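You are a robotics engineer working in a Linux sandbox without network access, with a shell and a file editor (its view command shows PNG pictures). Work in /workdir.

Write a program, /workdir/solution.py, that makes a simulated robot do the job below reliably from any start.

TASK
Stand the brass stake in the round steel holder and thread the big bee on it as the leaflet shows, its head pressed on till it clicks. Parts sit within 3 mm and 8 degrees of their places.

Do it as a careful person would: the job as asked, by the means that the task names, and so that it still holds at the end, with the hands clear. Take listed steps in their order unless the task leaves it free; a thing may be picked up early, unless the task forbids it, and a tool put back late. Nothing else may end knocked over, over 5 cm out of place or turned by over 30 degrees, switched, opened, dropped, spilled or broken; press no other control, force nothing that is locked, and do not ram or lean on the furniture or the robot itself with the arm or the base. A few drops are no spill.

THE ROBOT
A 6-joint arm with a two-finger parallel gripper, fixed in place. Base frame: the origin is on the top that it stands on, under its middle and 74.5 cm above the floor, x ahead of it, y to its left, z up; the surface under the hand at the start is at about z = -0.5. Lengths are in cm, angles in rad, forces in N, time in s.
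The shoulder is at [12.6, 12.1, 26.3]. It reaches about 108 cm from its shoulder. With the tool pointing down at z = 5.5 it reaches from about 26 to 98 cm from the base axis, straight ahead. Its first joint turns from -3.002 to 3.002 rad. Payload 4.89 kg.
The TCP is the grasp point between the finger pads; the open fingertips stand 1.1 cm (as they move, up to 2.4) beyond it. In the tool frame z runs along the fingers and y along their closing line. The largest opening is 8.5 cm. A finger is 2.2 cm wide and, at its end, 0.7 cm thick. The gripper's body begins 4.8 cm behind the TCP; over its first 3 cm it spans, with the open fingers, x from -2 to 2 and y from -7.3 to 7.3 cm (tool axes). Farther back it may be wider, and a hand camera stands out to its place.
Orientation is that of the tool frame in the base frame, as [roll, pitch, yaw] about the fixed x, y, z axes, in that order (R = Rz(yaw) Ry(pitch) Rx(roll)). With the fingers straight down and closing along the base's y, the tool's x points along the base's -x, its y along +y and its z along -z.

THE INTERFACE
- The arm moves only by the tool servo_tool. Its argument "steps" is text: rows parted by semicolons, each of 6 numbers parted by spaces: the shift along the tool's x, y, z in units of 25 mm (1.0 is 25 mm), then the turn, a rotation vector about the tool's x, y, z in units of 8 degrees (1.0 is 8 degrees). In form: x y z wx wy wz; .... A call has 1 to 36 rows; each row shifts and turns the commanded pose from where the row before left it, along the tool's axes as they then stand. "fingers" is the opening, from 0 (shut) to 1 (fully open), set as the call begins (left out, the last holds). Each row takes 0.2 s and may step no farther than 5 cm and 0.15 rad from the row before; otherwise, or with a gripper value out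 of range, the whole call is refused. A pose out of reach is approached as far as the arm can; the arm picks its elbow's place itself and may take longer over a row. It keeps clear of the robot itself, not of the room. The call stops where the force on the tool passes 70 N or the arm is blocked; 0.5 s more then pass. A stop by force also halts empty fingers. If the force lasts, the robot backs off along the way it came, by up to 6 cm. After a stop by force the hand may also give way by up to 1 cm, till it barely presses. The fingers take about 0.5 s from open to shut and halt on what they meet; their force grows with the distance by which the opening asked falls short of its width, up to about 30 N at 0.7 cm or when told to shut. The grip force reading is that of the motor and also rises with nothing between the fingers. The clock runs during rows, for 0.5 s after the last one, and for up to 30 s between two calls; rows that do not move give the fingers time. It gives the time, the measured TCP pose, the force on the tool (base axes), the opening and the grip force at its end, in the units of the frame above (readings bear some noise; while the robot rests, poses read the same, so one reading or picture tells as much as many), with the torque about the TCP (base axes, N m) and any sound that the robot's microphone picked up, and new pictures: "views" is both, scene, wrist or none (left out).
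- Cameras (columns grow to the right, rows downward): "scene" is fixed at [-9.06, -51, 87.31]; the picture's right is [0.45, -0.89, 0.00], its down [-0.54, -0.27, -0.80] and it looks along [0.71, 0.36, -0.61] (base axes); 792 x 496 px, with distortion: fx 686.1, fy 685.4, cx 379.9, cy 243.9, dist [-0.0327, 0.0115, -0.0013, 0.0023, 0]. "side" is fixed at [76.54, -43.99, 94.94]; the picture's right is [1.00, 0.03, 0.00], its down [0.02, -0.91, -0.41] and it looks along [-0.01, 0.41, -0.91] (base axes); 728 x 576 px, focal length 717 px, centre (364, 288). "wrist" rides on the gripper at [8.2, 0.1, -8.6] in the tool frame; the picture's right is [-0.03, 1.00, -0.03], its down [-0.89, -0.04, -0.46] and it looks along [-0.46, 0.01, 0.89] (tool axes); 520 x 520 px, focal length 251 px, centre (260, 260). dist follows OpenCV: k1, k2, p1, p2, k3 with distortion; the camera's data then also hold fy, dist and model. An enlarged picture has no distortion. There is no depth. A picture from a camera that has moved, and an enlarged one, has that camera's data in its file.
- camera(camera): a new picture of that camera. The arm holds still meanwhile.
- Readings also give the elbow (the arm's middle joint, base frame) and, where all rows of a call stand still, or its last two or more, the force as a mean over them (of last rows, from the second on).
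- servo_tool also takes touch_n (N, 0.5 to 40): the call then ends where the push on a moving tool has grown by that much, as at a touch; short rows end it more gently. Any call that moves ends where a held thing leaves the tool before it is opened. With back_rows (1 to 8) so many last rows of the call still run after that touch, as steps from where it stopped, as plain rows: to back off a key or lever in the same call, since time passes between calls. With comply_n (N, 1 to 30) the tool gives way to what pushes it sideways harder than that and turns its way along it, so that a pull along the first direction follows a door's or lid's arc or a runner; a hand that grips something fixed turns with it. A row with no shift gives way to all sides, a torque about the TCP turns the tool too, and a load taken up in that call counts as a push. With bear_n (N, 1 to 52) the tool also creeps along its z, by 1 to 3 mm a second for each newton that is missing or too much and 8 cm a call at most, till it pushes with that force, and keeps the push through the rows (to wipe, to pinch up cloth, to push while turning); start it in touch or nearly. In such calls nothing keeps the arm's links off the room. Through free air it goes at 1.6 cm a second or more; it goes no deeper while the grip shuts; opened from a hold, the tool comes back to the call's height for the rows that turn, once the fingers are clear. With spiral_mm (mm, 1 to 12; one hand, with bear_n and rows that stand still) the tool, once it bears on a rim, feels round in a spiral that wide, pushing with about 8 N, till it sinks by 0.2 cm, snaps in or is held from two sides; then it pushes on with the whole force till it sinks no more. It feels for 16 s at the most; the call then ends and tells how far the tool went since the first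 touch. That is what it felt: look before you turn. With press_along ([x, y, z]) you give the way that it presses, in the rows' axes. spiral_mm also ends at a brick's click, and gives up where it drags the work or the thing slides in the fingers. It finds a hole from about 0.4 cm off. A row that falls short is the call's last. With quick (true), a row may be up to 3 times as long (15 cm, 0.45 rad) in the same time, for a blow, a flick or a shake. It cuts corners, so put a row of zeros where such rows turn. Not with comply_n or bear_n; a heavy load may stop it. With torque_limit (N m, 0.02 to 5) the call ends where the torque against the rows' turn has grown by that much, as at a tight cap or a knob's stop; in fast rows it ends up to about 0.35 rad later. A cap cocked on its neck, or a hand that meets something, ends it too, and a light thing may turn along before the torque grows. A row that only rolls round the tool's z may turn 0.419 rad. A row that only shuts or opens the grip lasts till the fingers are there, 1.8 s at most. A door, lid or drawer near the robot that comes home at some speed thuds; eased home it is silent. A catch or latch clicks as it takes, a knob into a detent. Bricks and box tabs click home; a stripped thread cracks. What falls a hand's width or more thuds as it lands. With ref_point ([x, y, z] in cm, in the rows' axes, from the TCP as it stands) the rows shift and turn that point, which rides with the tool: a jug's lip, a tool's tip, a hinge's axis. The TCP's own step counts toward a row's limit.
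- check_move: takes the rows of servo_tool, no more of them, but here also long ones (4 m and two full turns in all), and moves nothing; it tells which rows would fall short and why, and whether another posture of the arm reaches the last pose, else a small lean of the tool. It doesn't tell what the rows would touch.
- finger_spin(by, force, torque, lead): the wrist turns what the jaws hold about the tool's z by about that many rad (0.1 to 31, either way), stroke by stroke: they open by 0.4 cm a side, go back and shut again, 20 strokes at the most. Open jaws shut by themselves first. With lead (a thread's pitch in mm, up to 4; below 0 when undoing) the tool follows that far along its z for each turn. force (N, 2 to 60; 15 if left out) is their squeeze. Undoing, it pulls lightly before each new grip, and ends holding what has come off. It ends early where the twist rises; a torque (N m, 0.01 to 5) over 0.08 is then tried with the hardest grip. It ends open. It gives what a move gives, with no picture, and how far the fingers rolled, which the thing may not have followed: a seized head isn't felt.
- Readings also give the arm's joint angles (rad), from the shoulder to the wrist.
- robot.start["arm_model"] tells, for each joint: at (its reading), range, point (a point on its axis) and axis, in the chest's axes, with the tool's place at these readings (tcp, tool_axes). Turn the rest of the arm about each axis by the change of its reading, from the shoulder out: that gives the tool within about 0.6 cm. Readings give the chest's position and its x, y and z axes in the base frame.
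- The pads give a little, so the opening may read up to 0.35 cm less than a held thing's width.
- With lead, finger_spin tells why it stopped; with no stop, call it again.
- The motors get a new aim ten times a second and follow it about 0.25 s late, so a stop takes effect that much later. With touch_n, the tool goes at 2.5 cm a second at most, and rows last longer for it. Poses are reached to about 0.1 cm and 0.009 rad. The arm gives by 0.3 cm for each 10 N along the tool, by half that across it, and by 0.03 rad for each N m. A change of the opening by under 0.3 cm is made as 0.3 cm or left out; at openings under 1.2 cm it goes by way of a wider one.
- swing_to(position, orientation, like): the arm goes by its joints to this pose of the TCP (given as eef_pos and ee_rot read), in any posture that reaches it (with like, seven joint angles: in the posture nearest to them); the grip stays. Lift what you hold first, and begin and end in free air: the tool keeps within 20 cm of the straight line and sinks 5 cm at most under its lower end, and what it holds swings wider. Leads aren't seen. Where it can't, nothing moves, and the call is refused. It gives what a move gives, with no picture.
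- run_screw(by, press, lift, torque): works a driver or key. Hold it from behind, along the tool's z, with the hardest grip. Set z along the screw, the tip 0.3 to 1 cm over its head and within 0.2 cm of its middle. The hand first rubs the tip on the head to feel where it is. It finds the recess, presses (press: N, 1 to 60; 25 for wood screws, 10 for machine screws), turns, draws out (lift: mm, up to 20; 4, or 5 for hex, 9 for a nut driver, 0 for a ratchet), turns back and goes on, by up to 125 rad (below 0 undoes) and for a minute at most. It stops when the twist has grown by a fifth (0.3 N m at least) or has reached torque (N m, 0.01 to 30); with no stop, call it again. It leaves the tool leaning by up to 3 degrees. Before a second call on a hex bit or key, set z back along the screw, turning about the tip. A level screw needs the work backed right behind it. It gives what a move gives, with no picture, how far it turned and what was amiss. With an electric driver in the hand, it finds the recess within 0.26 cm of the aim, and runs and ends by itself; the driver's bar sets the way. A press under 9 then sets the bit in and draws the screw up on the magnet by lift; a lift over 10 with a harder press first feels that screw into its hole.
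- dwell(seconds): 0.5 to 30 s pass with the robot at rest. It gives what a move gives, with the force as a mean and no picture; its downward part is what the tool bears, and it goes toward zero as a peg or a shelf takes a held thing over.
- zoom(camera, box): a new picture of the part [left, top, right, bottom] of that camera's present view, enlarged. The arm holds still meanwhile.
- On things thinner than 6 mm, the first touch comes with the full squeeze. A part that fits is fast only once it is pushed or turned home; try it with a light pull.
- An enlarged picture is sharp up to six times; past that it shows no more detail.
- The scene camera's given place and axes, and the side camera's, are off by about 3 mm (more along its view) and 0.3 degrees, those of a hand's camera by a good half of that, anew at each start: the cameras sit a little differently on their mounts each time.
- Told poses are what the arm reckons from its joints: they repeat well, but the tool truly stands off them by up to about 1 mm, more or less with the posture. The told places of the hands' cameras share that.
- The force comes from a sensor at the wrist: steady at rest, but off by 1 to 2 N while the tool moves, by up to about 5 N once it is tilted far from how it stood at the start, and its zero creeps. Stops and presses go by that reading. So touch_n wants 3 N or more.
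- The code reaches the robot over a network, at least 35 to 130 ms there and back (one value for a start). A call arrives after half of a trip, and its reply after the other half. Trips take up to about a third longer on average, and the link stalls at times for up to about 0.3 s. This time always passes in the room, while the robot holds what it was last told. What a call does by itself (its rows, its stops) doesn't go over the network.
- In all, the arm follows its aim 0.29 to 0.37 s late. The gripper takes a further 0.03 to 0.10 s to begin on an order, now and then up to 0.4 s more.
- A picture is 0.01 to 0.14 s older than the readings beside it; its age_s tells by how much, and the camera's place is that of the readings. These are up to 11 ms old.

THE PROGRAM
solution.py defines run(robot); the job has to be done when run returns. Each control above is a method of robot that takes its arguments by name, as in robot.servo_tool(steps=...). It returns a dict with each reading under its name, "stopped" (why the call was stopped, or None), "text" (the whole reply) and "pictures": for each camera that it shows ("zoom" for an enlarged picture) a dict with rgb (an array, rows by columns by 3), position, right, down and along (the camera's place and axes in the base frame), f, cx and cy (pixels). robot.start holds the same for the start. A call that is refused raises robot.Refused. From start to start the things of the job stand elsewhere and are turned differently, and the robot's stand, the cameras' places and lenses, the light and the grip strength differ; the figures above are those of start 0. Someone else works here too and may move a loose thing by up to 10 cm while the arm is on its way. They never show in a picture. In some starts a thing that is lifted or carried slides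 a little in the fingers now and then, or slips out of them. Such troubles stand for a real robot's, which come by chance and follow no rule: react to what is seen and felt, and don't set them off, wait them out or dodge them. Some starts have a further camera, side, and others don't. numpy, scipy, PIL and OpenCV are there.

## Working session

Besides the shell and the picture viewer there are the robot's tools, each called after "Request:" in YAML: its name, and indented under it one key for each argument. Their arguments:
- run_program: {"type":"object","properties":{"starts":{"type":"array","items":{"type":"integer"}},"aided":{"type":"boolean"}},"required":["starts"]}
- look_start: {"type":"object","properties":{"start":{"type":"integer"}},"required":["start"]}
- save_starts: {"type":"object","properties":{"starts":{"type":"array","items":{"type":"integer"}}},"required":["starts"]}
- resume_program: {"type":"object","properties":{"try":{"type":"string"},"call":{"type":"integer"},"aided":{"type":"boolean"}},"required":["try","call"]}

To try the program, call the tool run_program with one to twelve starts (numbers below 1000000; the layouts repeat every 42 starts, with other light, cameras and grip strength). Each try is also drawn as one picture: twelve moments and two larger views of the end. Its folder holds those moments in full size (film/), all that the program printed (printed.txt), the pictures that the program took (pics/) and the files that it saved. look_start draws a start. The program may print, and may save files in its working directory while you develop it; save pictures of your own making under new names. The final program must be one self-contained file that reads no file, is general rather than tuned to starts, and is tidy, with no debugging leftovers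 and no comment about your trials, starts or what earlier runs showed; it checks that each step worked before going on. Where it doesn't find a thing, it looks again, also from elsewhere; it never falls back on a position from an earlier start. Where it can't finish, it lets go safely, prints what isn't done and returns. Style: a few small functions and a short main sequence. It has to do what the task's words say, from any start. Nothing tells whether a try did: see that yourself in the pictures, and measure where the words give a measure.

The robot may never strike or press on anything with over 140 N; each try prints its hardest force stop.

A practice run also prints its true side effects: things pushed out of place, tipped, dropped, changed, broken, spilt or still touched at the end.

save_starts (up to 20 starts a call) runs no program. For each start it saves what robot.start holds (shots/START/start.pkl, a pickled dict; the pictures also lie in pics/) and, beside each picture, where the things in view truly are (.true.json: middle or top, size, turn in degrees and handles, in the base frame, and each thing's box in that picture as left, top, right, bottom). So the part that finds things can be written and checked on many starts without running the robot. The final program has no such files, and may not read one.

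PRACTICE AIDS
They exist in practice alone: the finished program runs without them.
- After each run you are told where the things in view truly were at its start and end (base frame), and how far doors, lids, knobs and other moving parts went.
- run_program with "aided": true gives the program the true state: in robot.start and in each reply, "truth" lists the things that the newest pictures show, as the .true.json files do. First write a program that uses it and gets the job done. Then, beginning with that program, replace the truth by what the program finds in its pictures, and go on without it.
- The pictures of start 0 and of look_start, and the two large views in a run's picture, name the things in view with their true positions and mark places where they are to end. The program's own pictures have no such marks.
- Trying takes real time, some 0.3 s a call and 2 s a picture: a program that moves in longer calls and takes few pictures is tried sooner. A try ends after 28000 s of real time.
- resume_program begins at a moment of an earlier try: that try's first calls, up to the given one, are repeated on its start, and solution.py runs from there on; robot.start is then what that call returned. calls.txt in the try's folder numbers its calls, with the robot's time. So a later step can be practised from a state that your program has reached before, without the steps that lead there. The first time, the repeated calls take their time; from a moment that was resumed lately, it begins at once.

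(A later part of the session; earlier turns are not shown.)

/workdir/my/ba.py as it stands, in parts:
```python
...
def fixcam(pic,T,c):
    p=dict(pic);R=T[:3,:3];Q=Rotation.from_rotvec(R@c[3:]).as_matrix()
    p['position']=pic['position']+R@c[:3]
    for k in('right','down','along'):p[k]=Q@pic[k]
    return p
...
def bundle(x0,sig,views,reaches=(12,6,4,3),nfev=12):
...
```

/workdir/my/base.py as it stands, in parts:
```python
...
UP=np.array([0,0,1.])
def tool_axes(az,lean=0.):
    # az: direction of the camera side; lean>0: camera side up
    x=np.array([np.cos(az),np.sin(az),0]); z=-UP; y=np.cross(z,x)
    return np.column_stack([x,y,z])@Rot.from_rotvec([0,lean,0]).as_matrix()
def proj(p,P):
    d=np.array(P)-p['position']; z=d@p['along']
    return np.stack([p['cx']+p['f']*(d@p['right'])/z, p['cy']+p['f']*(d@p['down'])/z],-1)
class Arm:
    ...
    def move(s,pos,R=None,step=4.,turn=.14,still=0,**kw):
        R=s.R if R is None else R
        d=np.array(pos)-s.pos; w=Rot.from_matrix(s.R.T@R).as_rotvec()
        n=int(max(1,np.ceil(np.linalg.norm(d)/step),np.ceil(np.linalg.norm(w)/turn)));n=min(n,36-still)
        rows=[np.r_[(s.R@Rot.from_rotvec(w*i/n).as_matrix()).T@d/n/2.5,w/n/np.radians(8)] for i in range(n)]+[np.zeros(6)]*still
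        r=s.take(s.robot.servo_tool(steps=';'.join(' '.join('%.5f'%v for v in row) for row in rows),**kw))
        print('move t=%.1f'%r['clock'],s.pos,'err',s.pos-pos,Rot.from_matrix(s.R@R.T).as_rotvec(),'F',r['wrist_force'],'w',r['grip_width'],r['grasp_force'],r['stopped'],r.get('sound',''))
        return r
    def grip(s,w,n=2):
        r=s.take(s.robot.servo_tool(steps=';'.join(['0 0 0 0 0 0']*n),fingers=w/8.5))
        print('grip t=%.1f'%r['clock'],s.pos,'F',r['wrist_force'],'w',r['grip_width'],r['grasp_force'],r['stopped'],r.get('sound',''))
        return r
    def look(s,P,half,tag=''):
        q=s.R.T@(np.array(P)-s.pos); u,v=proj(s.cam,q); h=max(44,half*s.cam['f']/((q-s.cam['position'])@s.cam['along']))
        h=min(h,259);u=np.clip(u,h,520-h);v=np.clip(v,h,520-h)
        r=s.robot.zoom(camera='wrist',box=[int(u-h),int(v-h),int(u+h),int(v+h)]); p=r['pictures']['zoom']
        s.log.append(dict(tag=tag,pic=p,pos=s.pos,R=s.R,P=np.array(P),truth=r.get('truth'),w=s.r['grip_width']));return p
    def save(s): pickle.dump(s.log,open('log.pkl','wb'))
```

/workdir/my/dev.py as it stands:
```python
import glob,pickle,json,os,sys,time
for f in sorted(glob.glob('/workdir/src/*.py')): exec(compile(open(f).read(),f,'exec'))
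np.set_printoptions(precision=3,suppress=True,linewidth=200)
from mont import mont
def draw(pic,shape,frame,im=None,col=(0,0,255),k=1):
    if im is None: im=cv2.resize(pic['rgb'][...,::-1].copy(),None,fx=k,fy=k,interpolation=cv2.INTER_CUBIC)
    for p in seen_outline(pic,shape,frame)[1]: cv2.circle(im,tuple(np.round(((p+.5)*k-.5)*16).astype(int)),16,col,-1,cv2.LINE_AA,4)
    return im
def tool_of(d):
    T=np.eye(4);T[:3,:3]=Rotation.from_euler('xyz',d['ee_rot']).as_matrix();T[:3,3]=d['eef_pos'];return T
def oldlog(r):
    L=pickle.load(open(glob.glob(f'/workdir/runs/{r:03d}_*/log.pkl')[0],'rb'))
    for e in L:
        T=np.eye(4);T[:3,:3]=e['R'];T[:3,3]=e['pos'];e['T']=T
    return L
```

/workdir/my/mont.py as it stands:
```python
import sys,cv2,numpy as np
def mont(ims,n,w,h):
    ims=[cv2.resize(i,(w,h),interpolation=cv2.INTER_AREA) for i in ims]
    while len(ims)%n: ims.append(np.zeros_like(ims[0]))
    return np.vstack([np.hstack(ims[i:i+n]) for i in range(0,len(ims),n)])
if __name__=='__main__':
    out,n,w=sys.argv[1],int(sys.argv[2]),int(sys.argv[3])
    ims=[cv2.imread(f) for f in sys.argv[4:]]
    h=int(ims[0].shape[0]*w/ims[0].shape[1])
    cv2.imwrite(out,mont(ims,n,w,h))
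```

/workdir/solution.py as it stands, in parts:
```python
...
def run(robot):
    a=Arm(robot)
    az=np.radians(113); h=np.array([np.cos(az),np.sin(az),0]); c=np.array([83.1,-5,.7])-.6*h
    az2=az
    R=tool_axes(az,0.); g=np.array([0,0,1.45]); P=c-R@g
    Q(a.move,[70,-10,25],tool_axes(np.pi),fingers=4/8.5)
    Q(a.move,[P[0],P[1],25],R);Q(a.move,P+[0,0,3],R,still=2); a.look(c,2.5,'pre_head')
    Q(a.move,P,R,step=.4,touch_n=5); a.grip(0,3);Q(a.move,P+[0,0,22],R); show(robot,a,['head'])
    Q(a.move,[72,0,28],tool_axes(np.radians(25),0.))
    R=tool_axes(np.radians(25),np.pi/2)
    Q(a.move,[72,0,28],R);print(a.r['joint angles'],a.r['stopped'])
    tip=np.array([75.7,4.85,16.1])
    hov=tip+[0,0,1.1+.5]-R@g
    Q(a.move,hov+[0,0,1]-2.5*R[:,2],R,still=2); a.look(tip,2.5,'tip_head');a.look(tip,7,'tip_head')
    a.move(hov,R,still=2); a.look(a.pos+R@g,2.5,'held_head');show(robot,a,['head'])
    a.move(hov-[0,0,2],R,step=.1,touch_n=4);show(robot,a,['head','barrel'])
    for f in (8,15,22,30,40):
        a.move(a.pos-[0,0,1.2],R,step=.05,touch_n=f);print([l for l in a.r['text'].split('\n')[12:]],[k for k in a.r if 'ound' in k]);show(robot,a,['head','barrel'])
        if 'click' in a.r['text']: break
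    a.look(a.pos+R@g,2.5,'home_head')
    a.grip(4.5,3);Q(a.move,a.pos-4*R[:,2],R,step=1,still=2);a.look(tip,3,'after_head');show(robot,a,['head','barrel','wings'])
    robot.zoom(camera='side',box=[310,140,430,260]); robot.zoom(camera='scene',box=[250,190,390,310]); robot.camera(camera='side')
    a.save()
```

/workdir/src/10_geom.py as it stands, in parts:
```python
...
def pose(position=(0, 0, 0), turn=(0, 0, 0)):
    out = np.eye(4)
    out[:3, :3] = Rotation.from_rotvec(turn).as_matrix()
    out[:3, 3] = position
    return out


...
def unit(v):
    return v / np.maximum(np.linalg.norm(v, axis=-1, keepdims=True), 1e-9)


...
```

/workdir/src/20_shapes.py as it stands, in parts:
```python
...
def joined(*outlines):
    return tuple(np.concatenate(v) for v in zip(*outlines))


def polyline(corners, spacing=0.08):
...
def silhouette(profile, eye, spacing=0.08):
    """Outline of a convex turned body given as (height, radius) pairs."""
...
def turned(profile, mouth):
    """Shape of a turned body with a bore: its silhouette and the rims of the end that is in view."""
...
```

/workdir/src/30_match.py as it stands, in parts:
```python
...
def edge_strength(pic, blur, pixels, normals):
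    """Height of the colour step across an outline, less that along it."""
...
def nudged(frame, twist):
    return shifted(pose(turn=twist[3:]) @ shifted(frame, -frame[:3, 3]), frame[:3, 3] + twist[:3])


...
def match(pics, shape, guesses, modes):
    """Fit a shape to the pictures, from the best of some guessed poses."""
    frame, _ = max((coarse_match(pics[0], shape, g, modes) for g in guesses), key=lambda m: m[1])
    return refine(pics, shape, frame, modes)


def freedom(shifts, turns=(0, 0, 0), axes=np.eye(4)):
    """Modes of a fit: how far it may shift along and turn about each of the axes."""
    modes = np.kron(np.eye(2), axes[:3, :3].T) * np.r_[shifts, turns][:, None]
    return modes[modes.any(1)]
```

View /workdir/my/a.png

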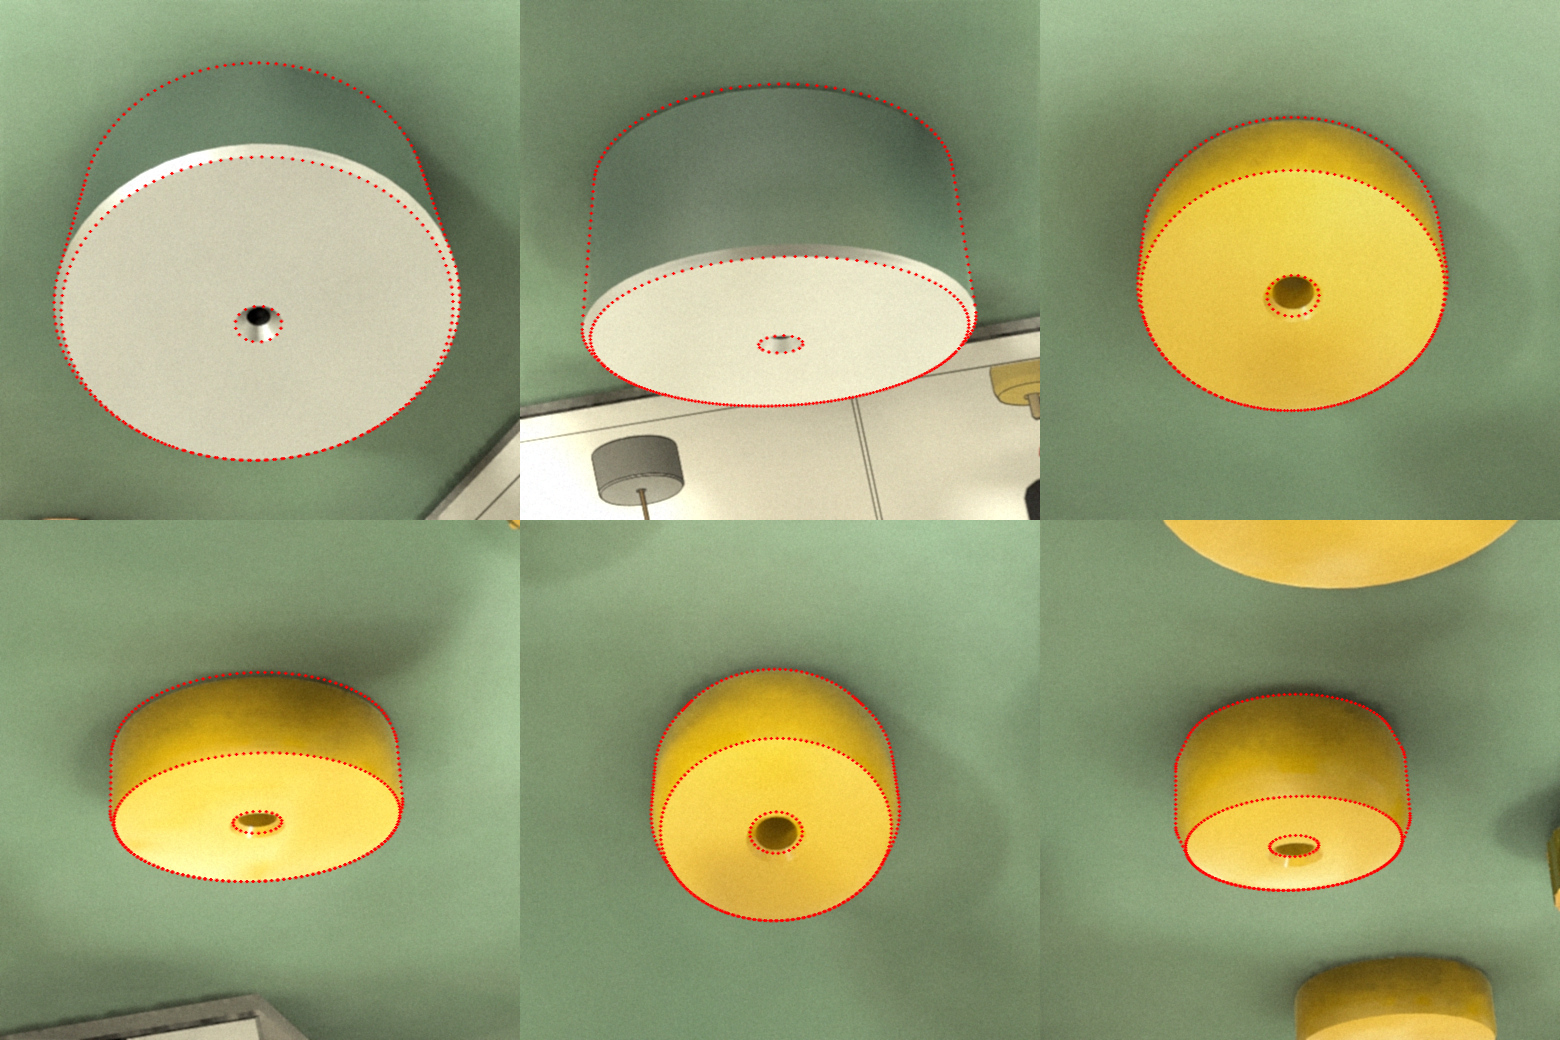

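```bash
cd /workdir; python3 -c "
import json,glob
T={t['name']+str(t['centre']):t for f in glob.glob('shots/12/pics/*.true.json') for t in json.load(open(f))['things']}
print([(t['name'],t['centre'],t['yaw']) for t in T.values()])"
cat my/base.py > solution.py; cat >> solution.py <<'E'
import io,contextlib
def get(T,n): return [t for t in T if n in t['name']]
def run(robot):
  with contextlib.redirect_stdout(io.StringIO()):
    a=Arm(robot); T=robot.start['truth']; t=get(T,'head')[0]; c=np.array(t['centre'])
    u,v=proj(robot.start['pictures']['side'],c); robot.zoom(camera='side',box=[int(u-20),int(v-20),int(u+20),int(v+20)])
    for s in (-1,1): a.look(a.pos+a.R@[0,4.25*s,0],2,'open')
    a.grip(4,4); a.look(a.pos+a.R@[0,0,.5],3,'open');a.grip(2,4); a.look(a.pos+a.R@[0,0,.5],2.5,'open');a.grip(8.5,3)
    if t['tilt']==0:
        c=c-[0,0,.3]
        for az,lean in ((np.pi-.6,-.6),(np.pi+.4,-.6),(np.pi+1.2,-.4),(np.pi+2.7,-.5),(np.pi+2.7,.4)):
            R=tool_axes(az,lean); P=c+[0,0,3.5]+1*np.array([np.cos(az),np.sin(az),0])
            a.move([a.pos[0],a.pos[1],27]); a.move([P[0],P[1],27],R); a.move(P,R,still=2,touch_n=8,step=1); a.look(c,2.2,'head')
    r=robot.zoom(camera='scene',box=[0,0,792,496]);a.log.append(dict(tag='scene',pic=r['pictures']['zoom'],R=a.R,pos=a.pos))
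    a.save()
E
```

```text
[('round steel holder', [81.2, -12.3, 1.7], 163.0), ('brass stake', [89.2, -17.6, 8.6], -66.0), ('tapered tail bead', [64.0, 5.3, 1.0], 35.0), ('flat bead', [82.6, -26.1, 0.5], -71.0), ('flat bead', [87.6, -2.7, 0.5], -123.0), ('flat bead', [67.3, -4.3, 0.5], 26.0), ('pair of large wings', [103.2, -16.3, 0.6], -112.0), ('barrel bead', [97.7, -6.8, 0.8], 57.0), ('bee head', [77.6, 2.9, 1.7], -25.0), ('cutter leaflet', [45.0, 23.6, 13.3], -13.0), ('round punch', [32.2, 9.7, 3.0], -13.0), ('round punch', [31.2, 5.2, 3.0], -13.0), ('can strip', [47.0, 6.7, 1.2], -12.0), ('strip rest', [47.0, 6.7, 0.6], -12.0), ('round punch', [30.2, 0.7, 3.0], -13.0), ('round punch', [29.2, -3.8, 3.0], -13.0)]
```

Request:
run_program:
  starts: [12,0,1,17]
  aided: true

```text
start 12: the program ran to its end; ended at 78 s after 29 calls; force stops 0; side effects: none; picture: runs/009_start12/film.png
truly, at the start (base frame, cm): round steel holder middle [81.2, -12.3, 1.7], turned 163.0 degrees; brass stake middle [89.2, -17.6, 8.6], turned -66.0 degrees; tapered tail bead middle [64.0, 5.3, 1.0], turned 35.0 degrees; flat bead middle [82.6, -26.1, 0.5], turned -71.0 degrees; flat bead middle [87.6, -2.7, 0.5], turned -123.0 degrees; flat bead middle [67.3, -4.3, 0.5], turned 26.0 degrees; pair of large wings middle [103.2, -16.3, 0.6], turned -112.0 degrees; barrel bead middle [97.7, -6.8, 0.8], turned 57.0 degrees; bee head middle [77.6, 2.9, 1.7], turned -25.0 degrees; cutter leaflet middle [45.0, 23.6, 13.3], turned -13.0 degrees; round punch middle [32.2, 9.7, 3.0], turned -13.0 degrees; round punch middle [31.2, 5.2, 3.0], turned -13.0 degrees; can strip middle [47.0, 6.7, 1.2], turned -12.0 degrees; strip rest middle [47.0, 6.7, 0.6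], turned -12.0 degrees; round punch middle [30.2, 0.7, 3.0], turned -13.0 degrees; round punch middle [29.2, -3.8, 3.0], turned -13.0 degrees
truly, at the end (base frame, cm): round steel holder middle [81.2, -12.3, 1.7], turned 163.0 degrees; brass stake middle [89.2, -17.6, 8.6], turned -66.0 degrees; tapered tail bead middle [64.0, 5.3, 1.0], turned 35.0 degrees; flat bead middle [82.6, -26.1, 0.5], turned -71.0 degrees; flat bead middle [87.6, -2.7, 0.5], turned -123.0 degrees; flat bead middle [67.3, -4.3, 0.5], turned 26.0 degrees; pair of large wings middle [103.2, -16.3, 0.6], turned -112.0 degrees; barrel bead middle [97.7, -6.8, 0.8], turned 57.0 degrees; bee head middle [74.1, -4.8, 1.7], turned 2.0 degrees; bee leaflet middle [93.5, 14.1, 13.3], turned -13.0 degrees; thumb nut middle [60.4, 1.2, 0.7], turned 111.0 degrees; wooden stake rest middle [89.1, -17.4, 1.5], turned -10.0 degrees; thumb nut middle [61.6, -15.2, 0.7], turned 72.0 degrees; can strip middle [47.0, 6.7, 1.2], turned -12.0 degrees; strip rest middle [47.0, 6.7, 0.6], turned -12.0 degrees; cutter die middle [46.0, -4.1, 2.5], turned -13.0 degrees

start 0: the program ran to its end; ended at 7 s after 9 calls; force stops 0; side effects: none; picture: runs/009_start0/film.png
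truly, at the start (base frame, cm): round steel holder middle [75.7, 5.4, 1.2], turned -69.0 degrees; brass stake middle [89.5, 6.4, 8.1], turned -31.0 degrees; tapered tail bead middle [57.9, 14.6, 0.5], turned 52.0 degrees; flat bead middle [62.8, 6.7, 0.1], turned 123.0 degrees; flat bead middle [83.9, -11.0, 0.1], turned 144.0 degrees; flat bead middle [57.8, -8.6, 0.1], turned 143.0 degrees; pair of large wings middle [98.0, -3.2, 0.2], turned -11.0 degrees; barrel bead middle [60.8, -2.8, 0.3], turned 103.0 degrees; bee head middle [83.1, -5.0, 0.7], turned -157.0 degrees; guide plate middle [42.3, -9.4, 0.2], turned -15.0 degrees; thumb nut middle [57.1, 1.3, 0.2], turned 98.0 degrees; cutter die middle [43.2, 1.4, 2.0], turned -30.0 degrees; thumb nut middle [55.5, 8.5, 0.2], turned 97.0 degrees; can strip middle [41.4, 13.0, 0.8], turned -15.0 degrees; strip rest middle [41.4, 13.0, 0.1], turned -15.0 degrees; round punch middle [23.7, -3.2, 2.5], turned -2.0 degrees
truly, at the end (base frame, cm): round steel holder middle [75.7, 5.4, 1.2], turned -69.0 degrees; brass stake middle [89.5, 6.4, 8.1], turned -31.0 degrees; tapered tail bead middle [57.9, 14.6, 0.5], turned 52.0 degrees; flat bead middle [62.8, 6.7, 0.1], turned 123.0 degrees; flat bead middle [83.9, -11.0, 0.1], turned 144.0 degrees; flat bead middle [57.8, -8.6, 0.1], turned 143.0 degrees; pair of large wings middle [98.0, -3.2, 0.2], turned -11.0 degrees; barrel bead middle [60.8, -2.8, 0.3], turned 103.0 degrees; bee head middle [83.1, -5.0, 0.7], turned -157.0 degrees; guide plate middle [42.3, -9.4, 0.2], turned -15.0 degrees; thumb nut middle [57.1, 1.3, 0.2], turned 98.0 degrees; cutter die middle [43.2, 1.4, 2.0], turned -30.0 degrees; thumb nut middle [55.5, 8.5, 0.2], turned 97.0 degrees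; can strip middle [41.4, 13.0, 0.8], turned -15.0 degrees; strip rest middle [41.4, 13.0, 0.1], turned -15.0 degrees; round punch middle [23.7, -3.2, 2.5], turned -2.0 degrees

start 1: the program ran to its end; ended at 6 s after 9 calls; force stops 0; side effects: none; picture: runs/009_start1/film.png
truly, at the start (base frame, cm): round steel holder middle [74.0, -5.9, 1.3], turned 64.0 degrees; brass stake middle [80.8, -14.4, 8.2], turned 6.0 degrees; tapered tail bead middle [97.7, -13.7, 0.6], turned 137.0 degrees; flat bead middle [88.1, -23.5, 0.2], turned 120.0 degrees; flat bead middle [61.2, 3.4, 0.2], turned -90.0 degrees; flat bead middle [60.3, -4.7, 0.2], turned 84.0 degrees; pair of large wings middle [57.0, -16.5, 0.2], turned -19.0 degrees; barrel bead middle [90.5, -5.6, 0.4], turned -137.0 degrees; bee head middle [68.9, -22.0, 0.8], turned -13.0 degrees; cutter leaflet middle [37.3, 25.5, 12.9], turned -12.0 degrees; can strip middle [43.2, 7.3, 0.9], turned -1.0 degrees; strip rest middle [43.2, 7.3, 0.2], turned -1.0 degrees; bee leaflet middle [83.6, 13.7, 12.9], turned -13.0 degrees; thumb nut middle [54.0, -3.1, 0.3], turned 61.0 degrees
truly, at the end (base frame, cm): round steel holder middle [74.0, -5.9, 1.3], turned 64.0 degrees; brass stake middle [80.8, -14.4, 8.2], turned 6.0 degrees; tapered tail bead middle [97.7, -13.7, 0.6], turned 137.0 degrees; flat bead middle [88.1, -23.5, 0.2], turned 120.0 degrees; flat bead middle [61.2, 3.4, 0.2], turned -90.0 degrees; flat bead middle [60.3, -4.7, 0.2], turned 84.0 degrees; pair of large wings middle [57.0, -16.5, 0.2], turned -19.0 degrees; barrel bead middle [90.5, -5.6, 0.4], turned -137.0 degrees; bee head middle [68.9, -22.0, 0.8], turned -13.0 degrees; cutter leaflet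 middle [37.3, 25.5, 12.9], turned -12.0 degrees; can strip middle [43.2, 7.3, 0.9], turned -1.0 degrees; strip rest middle [43.2, 7.3, 0.2], turned -1.0 degrees; bee leaflet middle [83.6, 13.7, 12.9], turned -13.0 degrees; thumb nut middle [54.0, -3.1, 0.3], turned 61.0 degrees

start 17: the program ran to its end; ended at 6 s after 9 calls; force stops 0; side effects: none; picture: runs/009_start17/film.png
truly, at the start (base frame, cm): round steel holder middle [73.8, 7.5, 0.8], turned -12.0 degrees; brass stake middle [85.8, 1.4, 7.7], turned 64.0 degrees; tapered tail bead middle [62.1, 5.9, 0.1], turned -24.0 degrees; flat bead middle [67.9, 0.6, -0.4], turned 16.0 degrees; flat bead middle [86.9, 14.0, -0.4], turned -70.0 degrees; flat bead middle [63.9, 18.6, -0.4], turned -95.0 degrees; pair of large wings middle [60.0, -5.3, -0.3], turned 20.0 degrees; barrel bead middle [74.0, -6.0, -0.1], turned -55.0 degrees; bee head middle [60.0, 15.0, 0.3], turned 144.0 degrees; thumb nut middle [56.5, 3.9, -0.2], turned 142.0 degrees; thumb nut middle [51.6, 12.1, -0.2], turned 65.0 degrees; wooden stake rest middle [85.7, 1.5, 0.6], turned 14.0 degrees; guide plate middle [39.3, -6.5, -0.2], turned 20.0 degrees; cutter die middle [37.3, 6.5, 1.6], turned -3.0 degrees; bee leaflet middle [76.7, 31.5, 12.3], turned -3.0 degrees; can strip middle [36.9, 16.7, 0.3], turned -2.0 degrees
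truly, at the end (base frame, cm): round steel holder middle [73.8, 7.5, 0.8], turned -12.0 degrees; brass stake middle [85.8, 1.4, 7.7], turned 64.0 degrees; tapered tail bead middle [62.1, 5.9, 0.1], turned -24.0 degrees; flat bead middle [67.9, 0.6, -0.4], turned 16.0 degrees; flat bead middle [86.9, 14.0, -0.4], turned -70.0 degrees; flat bead middle [63.9, 18.6, -0.4], turned -95.0 degrees; pair of large wings middle [60.0, -5.3, -0.3], turned 20.0 degrees; barrel bead middle [74.0, -6.0, -0.1], turned -55.0 degrees; bee head middle [60.0, 15.0, 0.3], turned 144.0 degrees; thumb nut middle [56.5, 3.9, -0.2], turned 142.0 degrees; thumb nut middle [51.6, 12.1, -0.2], turned 65.0 degrees; wooden stake rest middle [85.7, 1.5, 0.6], turned 14.0 degrees; guide plate middle [39.3, -6.5, -0.2], turned 20.0 degrees; cutter die middle [37.3, 6.5, 1.6], turned -3.0 degrees; bee leaflet middle [76.7, 31.5, 12.3], turned -3.0 degrees; can strip middle [36.9, 16.7, 0.3], turned -2.0 degrees
```

```bash
cd /workdir; cat my/base.py > solution.py; cat >> solution.py <<'E'
import io,contextlib
def run(robot):
  with contextlib.redirect_stdout(io.StringIO()):
    a=Arm(robot); c=np.array([74.1,-4.8,1.5])
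    for az,lean in ((np.pi-.9,-.5),(np.pi+.1,-.55),(np.pi+1.1,-.55),(np.pi+1.4,-.3),(np.pi+1.0,.5)):
        R=tool_axes(az,lean); P=c+[0,0,3.5]+1*np.array([np.cos(az),np.sin(az),0])
        a.move([a.pos[0],a.pos[1],27]); a.move([P[0],P[1],27],tool_axes(np.pi)); a.move([P[0],P[1],27],R); a.move(P,R,still=2); a.look(c,2.2,'head')
    a.save()
E
tail -4 runs/009_start12/calls.txt
```

```text
26 67.6 s servo_tool
27 77.7 s servo_tool
28 77.8 s zoom
29 77.9 s zoom
```

Request:
resume_program:
  try: "009_start12"
  call: 27

```text
start 12: the program ran to its end; ended at 126 s after 26 calls; force stops 0; side effects: none; picture: runs/010_start12/film.png
truly, at the start (base frame, cm): round steel holder middle [81.2, -12.3, 1.7], turned 163.0 degrees; brass stake middle [89.2, -17.6, 8.6], turned -66.0 degrees; tapered tail bead middle [64.0, 5.3, 1.0], turned 35.0 degrees; flat bead middle [82.6, -26.1, 0.5], turned -71.0 degrees; flat bead middle [87.6, -2.7, 0.5], turned -123.0 degrees; flat bead middle [67.3, -4.3, 0.5], turned 26.0 degrees; pair of large wings middle [103.2, -16.3, 0.6], turned -112.0 degrees; barrel bead middle [97.7, -6.8, 0.8], turned 57.0 degrees; bee head middle [77.6, 2.9, 1.7], turned -25.0 degrees; cutter leaflet middle [45.0, 23.6, 13.3], turned -13.0 degrees; round punch middle [32.2, 9.7, 3.0], turned -13.0 degrees; round punch middle [31.2, 5.2, 3.0], turned -13.0 degrees; can strip middle [47.0, 6.7, 1.2], turned -12.0 degrees; strip rest middle [47.0, 6.7, 0.6], turned -12.0 degrees; round punch middle [30.2, 0.7, 3.0], turned -13.0 degrees; round punch middle [29.2, -3.8, 3.0], turned -13.0 degrees
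truly, at the end (base frame, cm): round steel holder middle [81.2, -12.3, 1.7], turned 163.0 degrees; brass stake middle [89.2, -17.6, 8.6], turned -66.0 degrees; tapered tail bead middle [64.0, 5.3, 1.0], turned 35.0 degrees; flat bead middle [82.6, -26.1, 0.5], turned -71.0 degrees; flat bead middle [87.6, -2.7, 0.5], turned -123.0 degrees; flat bead middle [67.3, -4.3, 0.5], turned 26.0 degrees; pair of large wings middle [103.2, -16.3, 0.6], turned -112.0 degrees; barrel bead middle [97.7, -6.8, 0.8], turned 57.0 degrees; bee head middle [74.1, -4.8, 1.7], turned 2.0 degrees; thumb nut middle [60.4, 1.2, 0.7], turned 111.0 degrees; thumb nut middle [61.6, -15.2, 0.7], turned 72.0 degrees; wooden stake rest middle [89.1, -17.4, 1.5], turned -10.0 degrees; bee leaflet middle [93.5, 14.1, 13.3], turned -13.0 degrees; cutter die middle [46.0, -4.1, 2.5], turned -13.0 degrees; can strip middle [47.0, 6.7, 1.2], turned -12.0 degrees; strip rest middle [47.0, 6.7, 0.6], turned -12.0 degrees
```

```bash
cd /workdir; python3 my/mont.py my/a.png 5 390 $(ls runs/010_start12/pics/*zoom.png | tail -5) runs/009_start{1,17}/pics/001_zoom.png $(ls runs/009_start0/pics/*zoom.png | sed -n '2p;4p;5p')
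```

```text
(no output)
```

View /workdir/my/a.png

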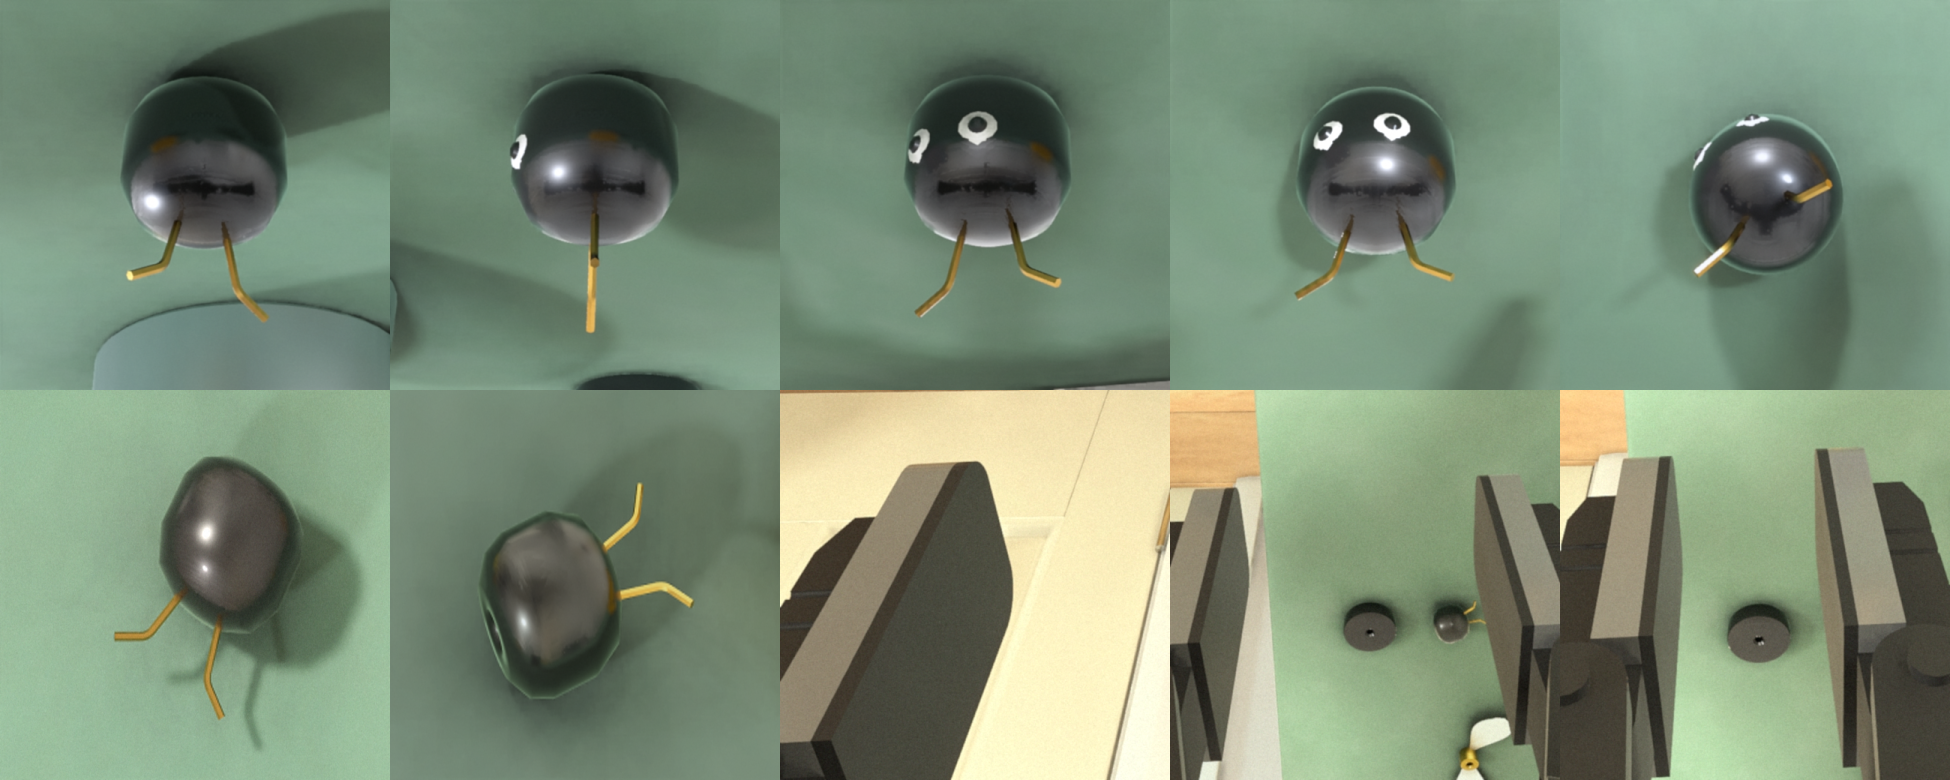

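```bash
cd /workdir/my; cat >> ../src/20_shapes.py <<'E'
def wire(corners, radius, eye, spacing=0.04):
    """Both flanks of a bent round wire."""
    points, tangents = polyline(corners, spacing)
    side = radius * unit(np.cross(tangents, points - eye))
    return joined((points + side, tangents), (points - side, tangents))


E
cat > t2.py <<'E'
from ba import *
L5=oldlog(5);L7=oldlog(7);L10=oldlog(10)
for e in L10:e['s']=1
K=('flat','barrel','holder','tail','head')
obs=[e for e in L5 if any(k in e['tag'] for k in K)]+[e for e in L7+oldlog(8) if e['tag'] in('pre_flat','pre_barrel','pre_tail','pre_head')]+L10
kind=lambda e:[k for k in K if k in e['tag']][0]
def shapes(d):
    f,b,t,h,a=d[:2],d[2:4],d[4:13],d[13:21],d[21:28]
    ball=[(-h[0],h[1]),(-h[2],h[3]),(-h[4],1.2),(h[4],1.2),(h[5],h[6]),(h[0],h[7])];ant=np.array([(a[0],0,a[1]),(a[2],0,a[3]),(a[4],0,a[5])])
    return dict(flat=turned([(-.55,f[0]),(-f[1],1.8),(f[1],1.8),(.55,f[0])],d[28]),barrel=turned([(-.8,b[0]),(-b[1],1.45),(b[1],1.45),(.8,b[0])],d[28]),holder=turned([(-1.7,3.8),(1.55,3.8),(1.7,3.65)],.43),
      tail=turned([(-1,t[0]),(t[1],t[2]),(t[3],t[4]),(t[5],t[6]),(t[7],1.6),(1,t[8])],d[28]),
      head=lambda eye:joined(silhouette(ball,eye,.05),wire(ant,a[6],eye),wire(ant*[-1,1,1],a[6],eye)))
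d0=[1.755,.4, 1.28,.3, .7,-.7,1.1,-.2,1.4,.4,1.56,.9,1.5, 1.08,.55,.85,.95,.3,.8,.95,.5, .38,1.15,.55,1.85,.95,2.25,.06, .34];n=len(d0)
key=lambda e:(kind(e),e.get('s',0),round(e['P'][0]/4) if kind(e)=='flat' else 0)
ks=sorted({key(e) for e in obs});F0={}
cam=np.load('cam0.npy')
for e in obs:
    if key(e) in F0: continue
    G=pose(e['P'])
    if kind(e)=='head': G=pose([74.1,-4.8,1.1],[0,0,.035]) if 's' in e else pose([83.33,-5.55,.7],np.radians(-157)*UP)@pose(turn=(np.pi/2,0,0))
    F0[key(e)],q=match([fixcam(e['pic'],e['T'],cam*('s' not in e))],shapes(d0)[kind(e)],[G],freedom((.5,.5,.02)));print(key(e),F0[key(e)][:3,3],q)
x0=np.r_[cam,np.zeros(6),d0,np.zeros(6*len(ks))];sig=np.r_[([.15]*3+[.003]*3)*2,[.1]*n,np.concatenate([[.2]*3+[.05 if k[0]=='head' else 1e-4]*3 for k in ks])]
fr=lambda x,k:nudged(F0[k],x[12+n+6*ks.index(k):][:6])
def views(x):
    S=shapes(x[12:12+n]);return [(fixcam(e['pic'],e['T'],x[6*e.get('s',0):][:6]),S[kind(e)],fr(x,key(e))) for e in obs]
for e in obs: edge_strength(e['pic'],1.2,np.zeros((1,1,2)),np.ones((1,2)))
x=bundle(x0,sig,views,(20,12,7,4,3),5);print(x[:12]*([1]*3+[1e3]*3+[1]*3+[1e3]*3));print(x[12:12+n]);np.save('cams.npy',x[:12])
for k in ks: print(k,fr(x,k)[:3,3],fr(x,k)[:3,2])
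cv2.imwrite('a.png',mont([draw(*v) for v,e in zip(views(x),obs) if kind(e) in('tail','head','barrel')][:12],4,440,440))
E
time python3 t2.py
```

```text
('holder', 0, 0) [75.67   5.429  1.188] 0.7944785276073619
('tail', 0, 0) [57.92  14.599  0.489] 0.6616766467065869
('flat', 0, 16) [62.702  6.63   0.075] 0.5833333333333334
('flat', 0, 21) [ 83.83  -11.02    0.096] 0.5061728395061729
('flat', 0, 14) [57.713 -8.65   0.072] 0.7160493827160493
('barrel', 0, 0) [60.761 -2.758  0.294] 0.513595166163142
('head', 0, 0) [83.395 -5.448  0.695] 0.4150326797385621
('head', 1, 0) [73.963 -4.387  1.104] 0.4881656804733728
20 0.8136852265770144 7204
12 0.615196217183927 7589
7 0.49959215382555977 7413
4 0.39214309413508464 7023
3 0.3517240515184178 6728
[ 0.066  0.046  0.025 -3.76  -0.22  -1.223 -0.158 -0.149  0.152 -4.574  3.745  1.143]
[ 1.756  0.399  1.334  0.513  0.814 -0.554  1.217 -0.128  1.469  0.185  1.565  0.91   1.502  1.083  0.56   0.824  1.044  0.293  0.819  0.96   0.498  0.375  1.151  0.577  1.871  0.967  2.122  0.023
  0.212]
('barrel', 0, 0) [60.834 -2.747  0.2  ] [-0.  0.  1.]
('flat', 0, 14) [57.788 -8.634  0.049] [-0. -0.  1.]
('flat', 0, 16) [62.783  6.665  0.031] [-0. -0.  1.]
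('flat', 0, 21) [ 83.937 -10.987   0.042] [0. 0. 1.]
('head', 0, 0) [83.345 -5.51   0.754] [-0.385  0.923 -0.008]
('head', 1, 0) [74.065 -4.722  0.945] [0.011 0.025 1.   ]
('holder', 0, 0) [75.678  5.406  1.243] [-0.  0.  1.]
('tail', 0, 0) [57.949 14.571  0.502] [-0.  0.  1.]
real	0m38.023s
user	0m41.915s
sys	0m0.268s
```

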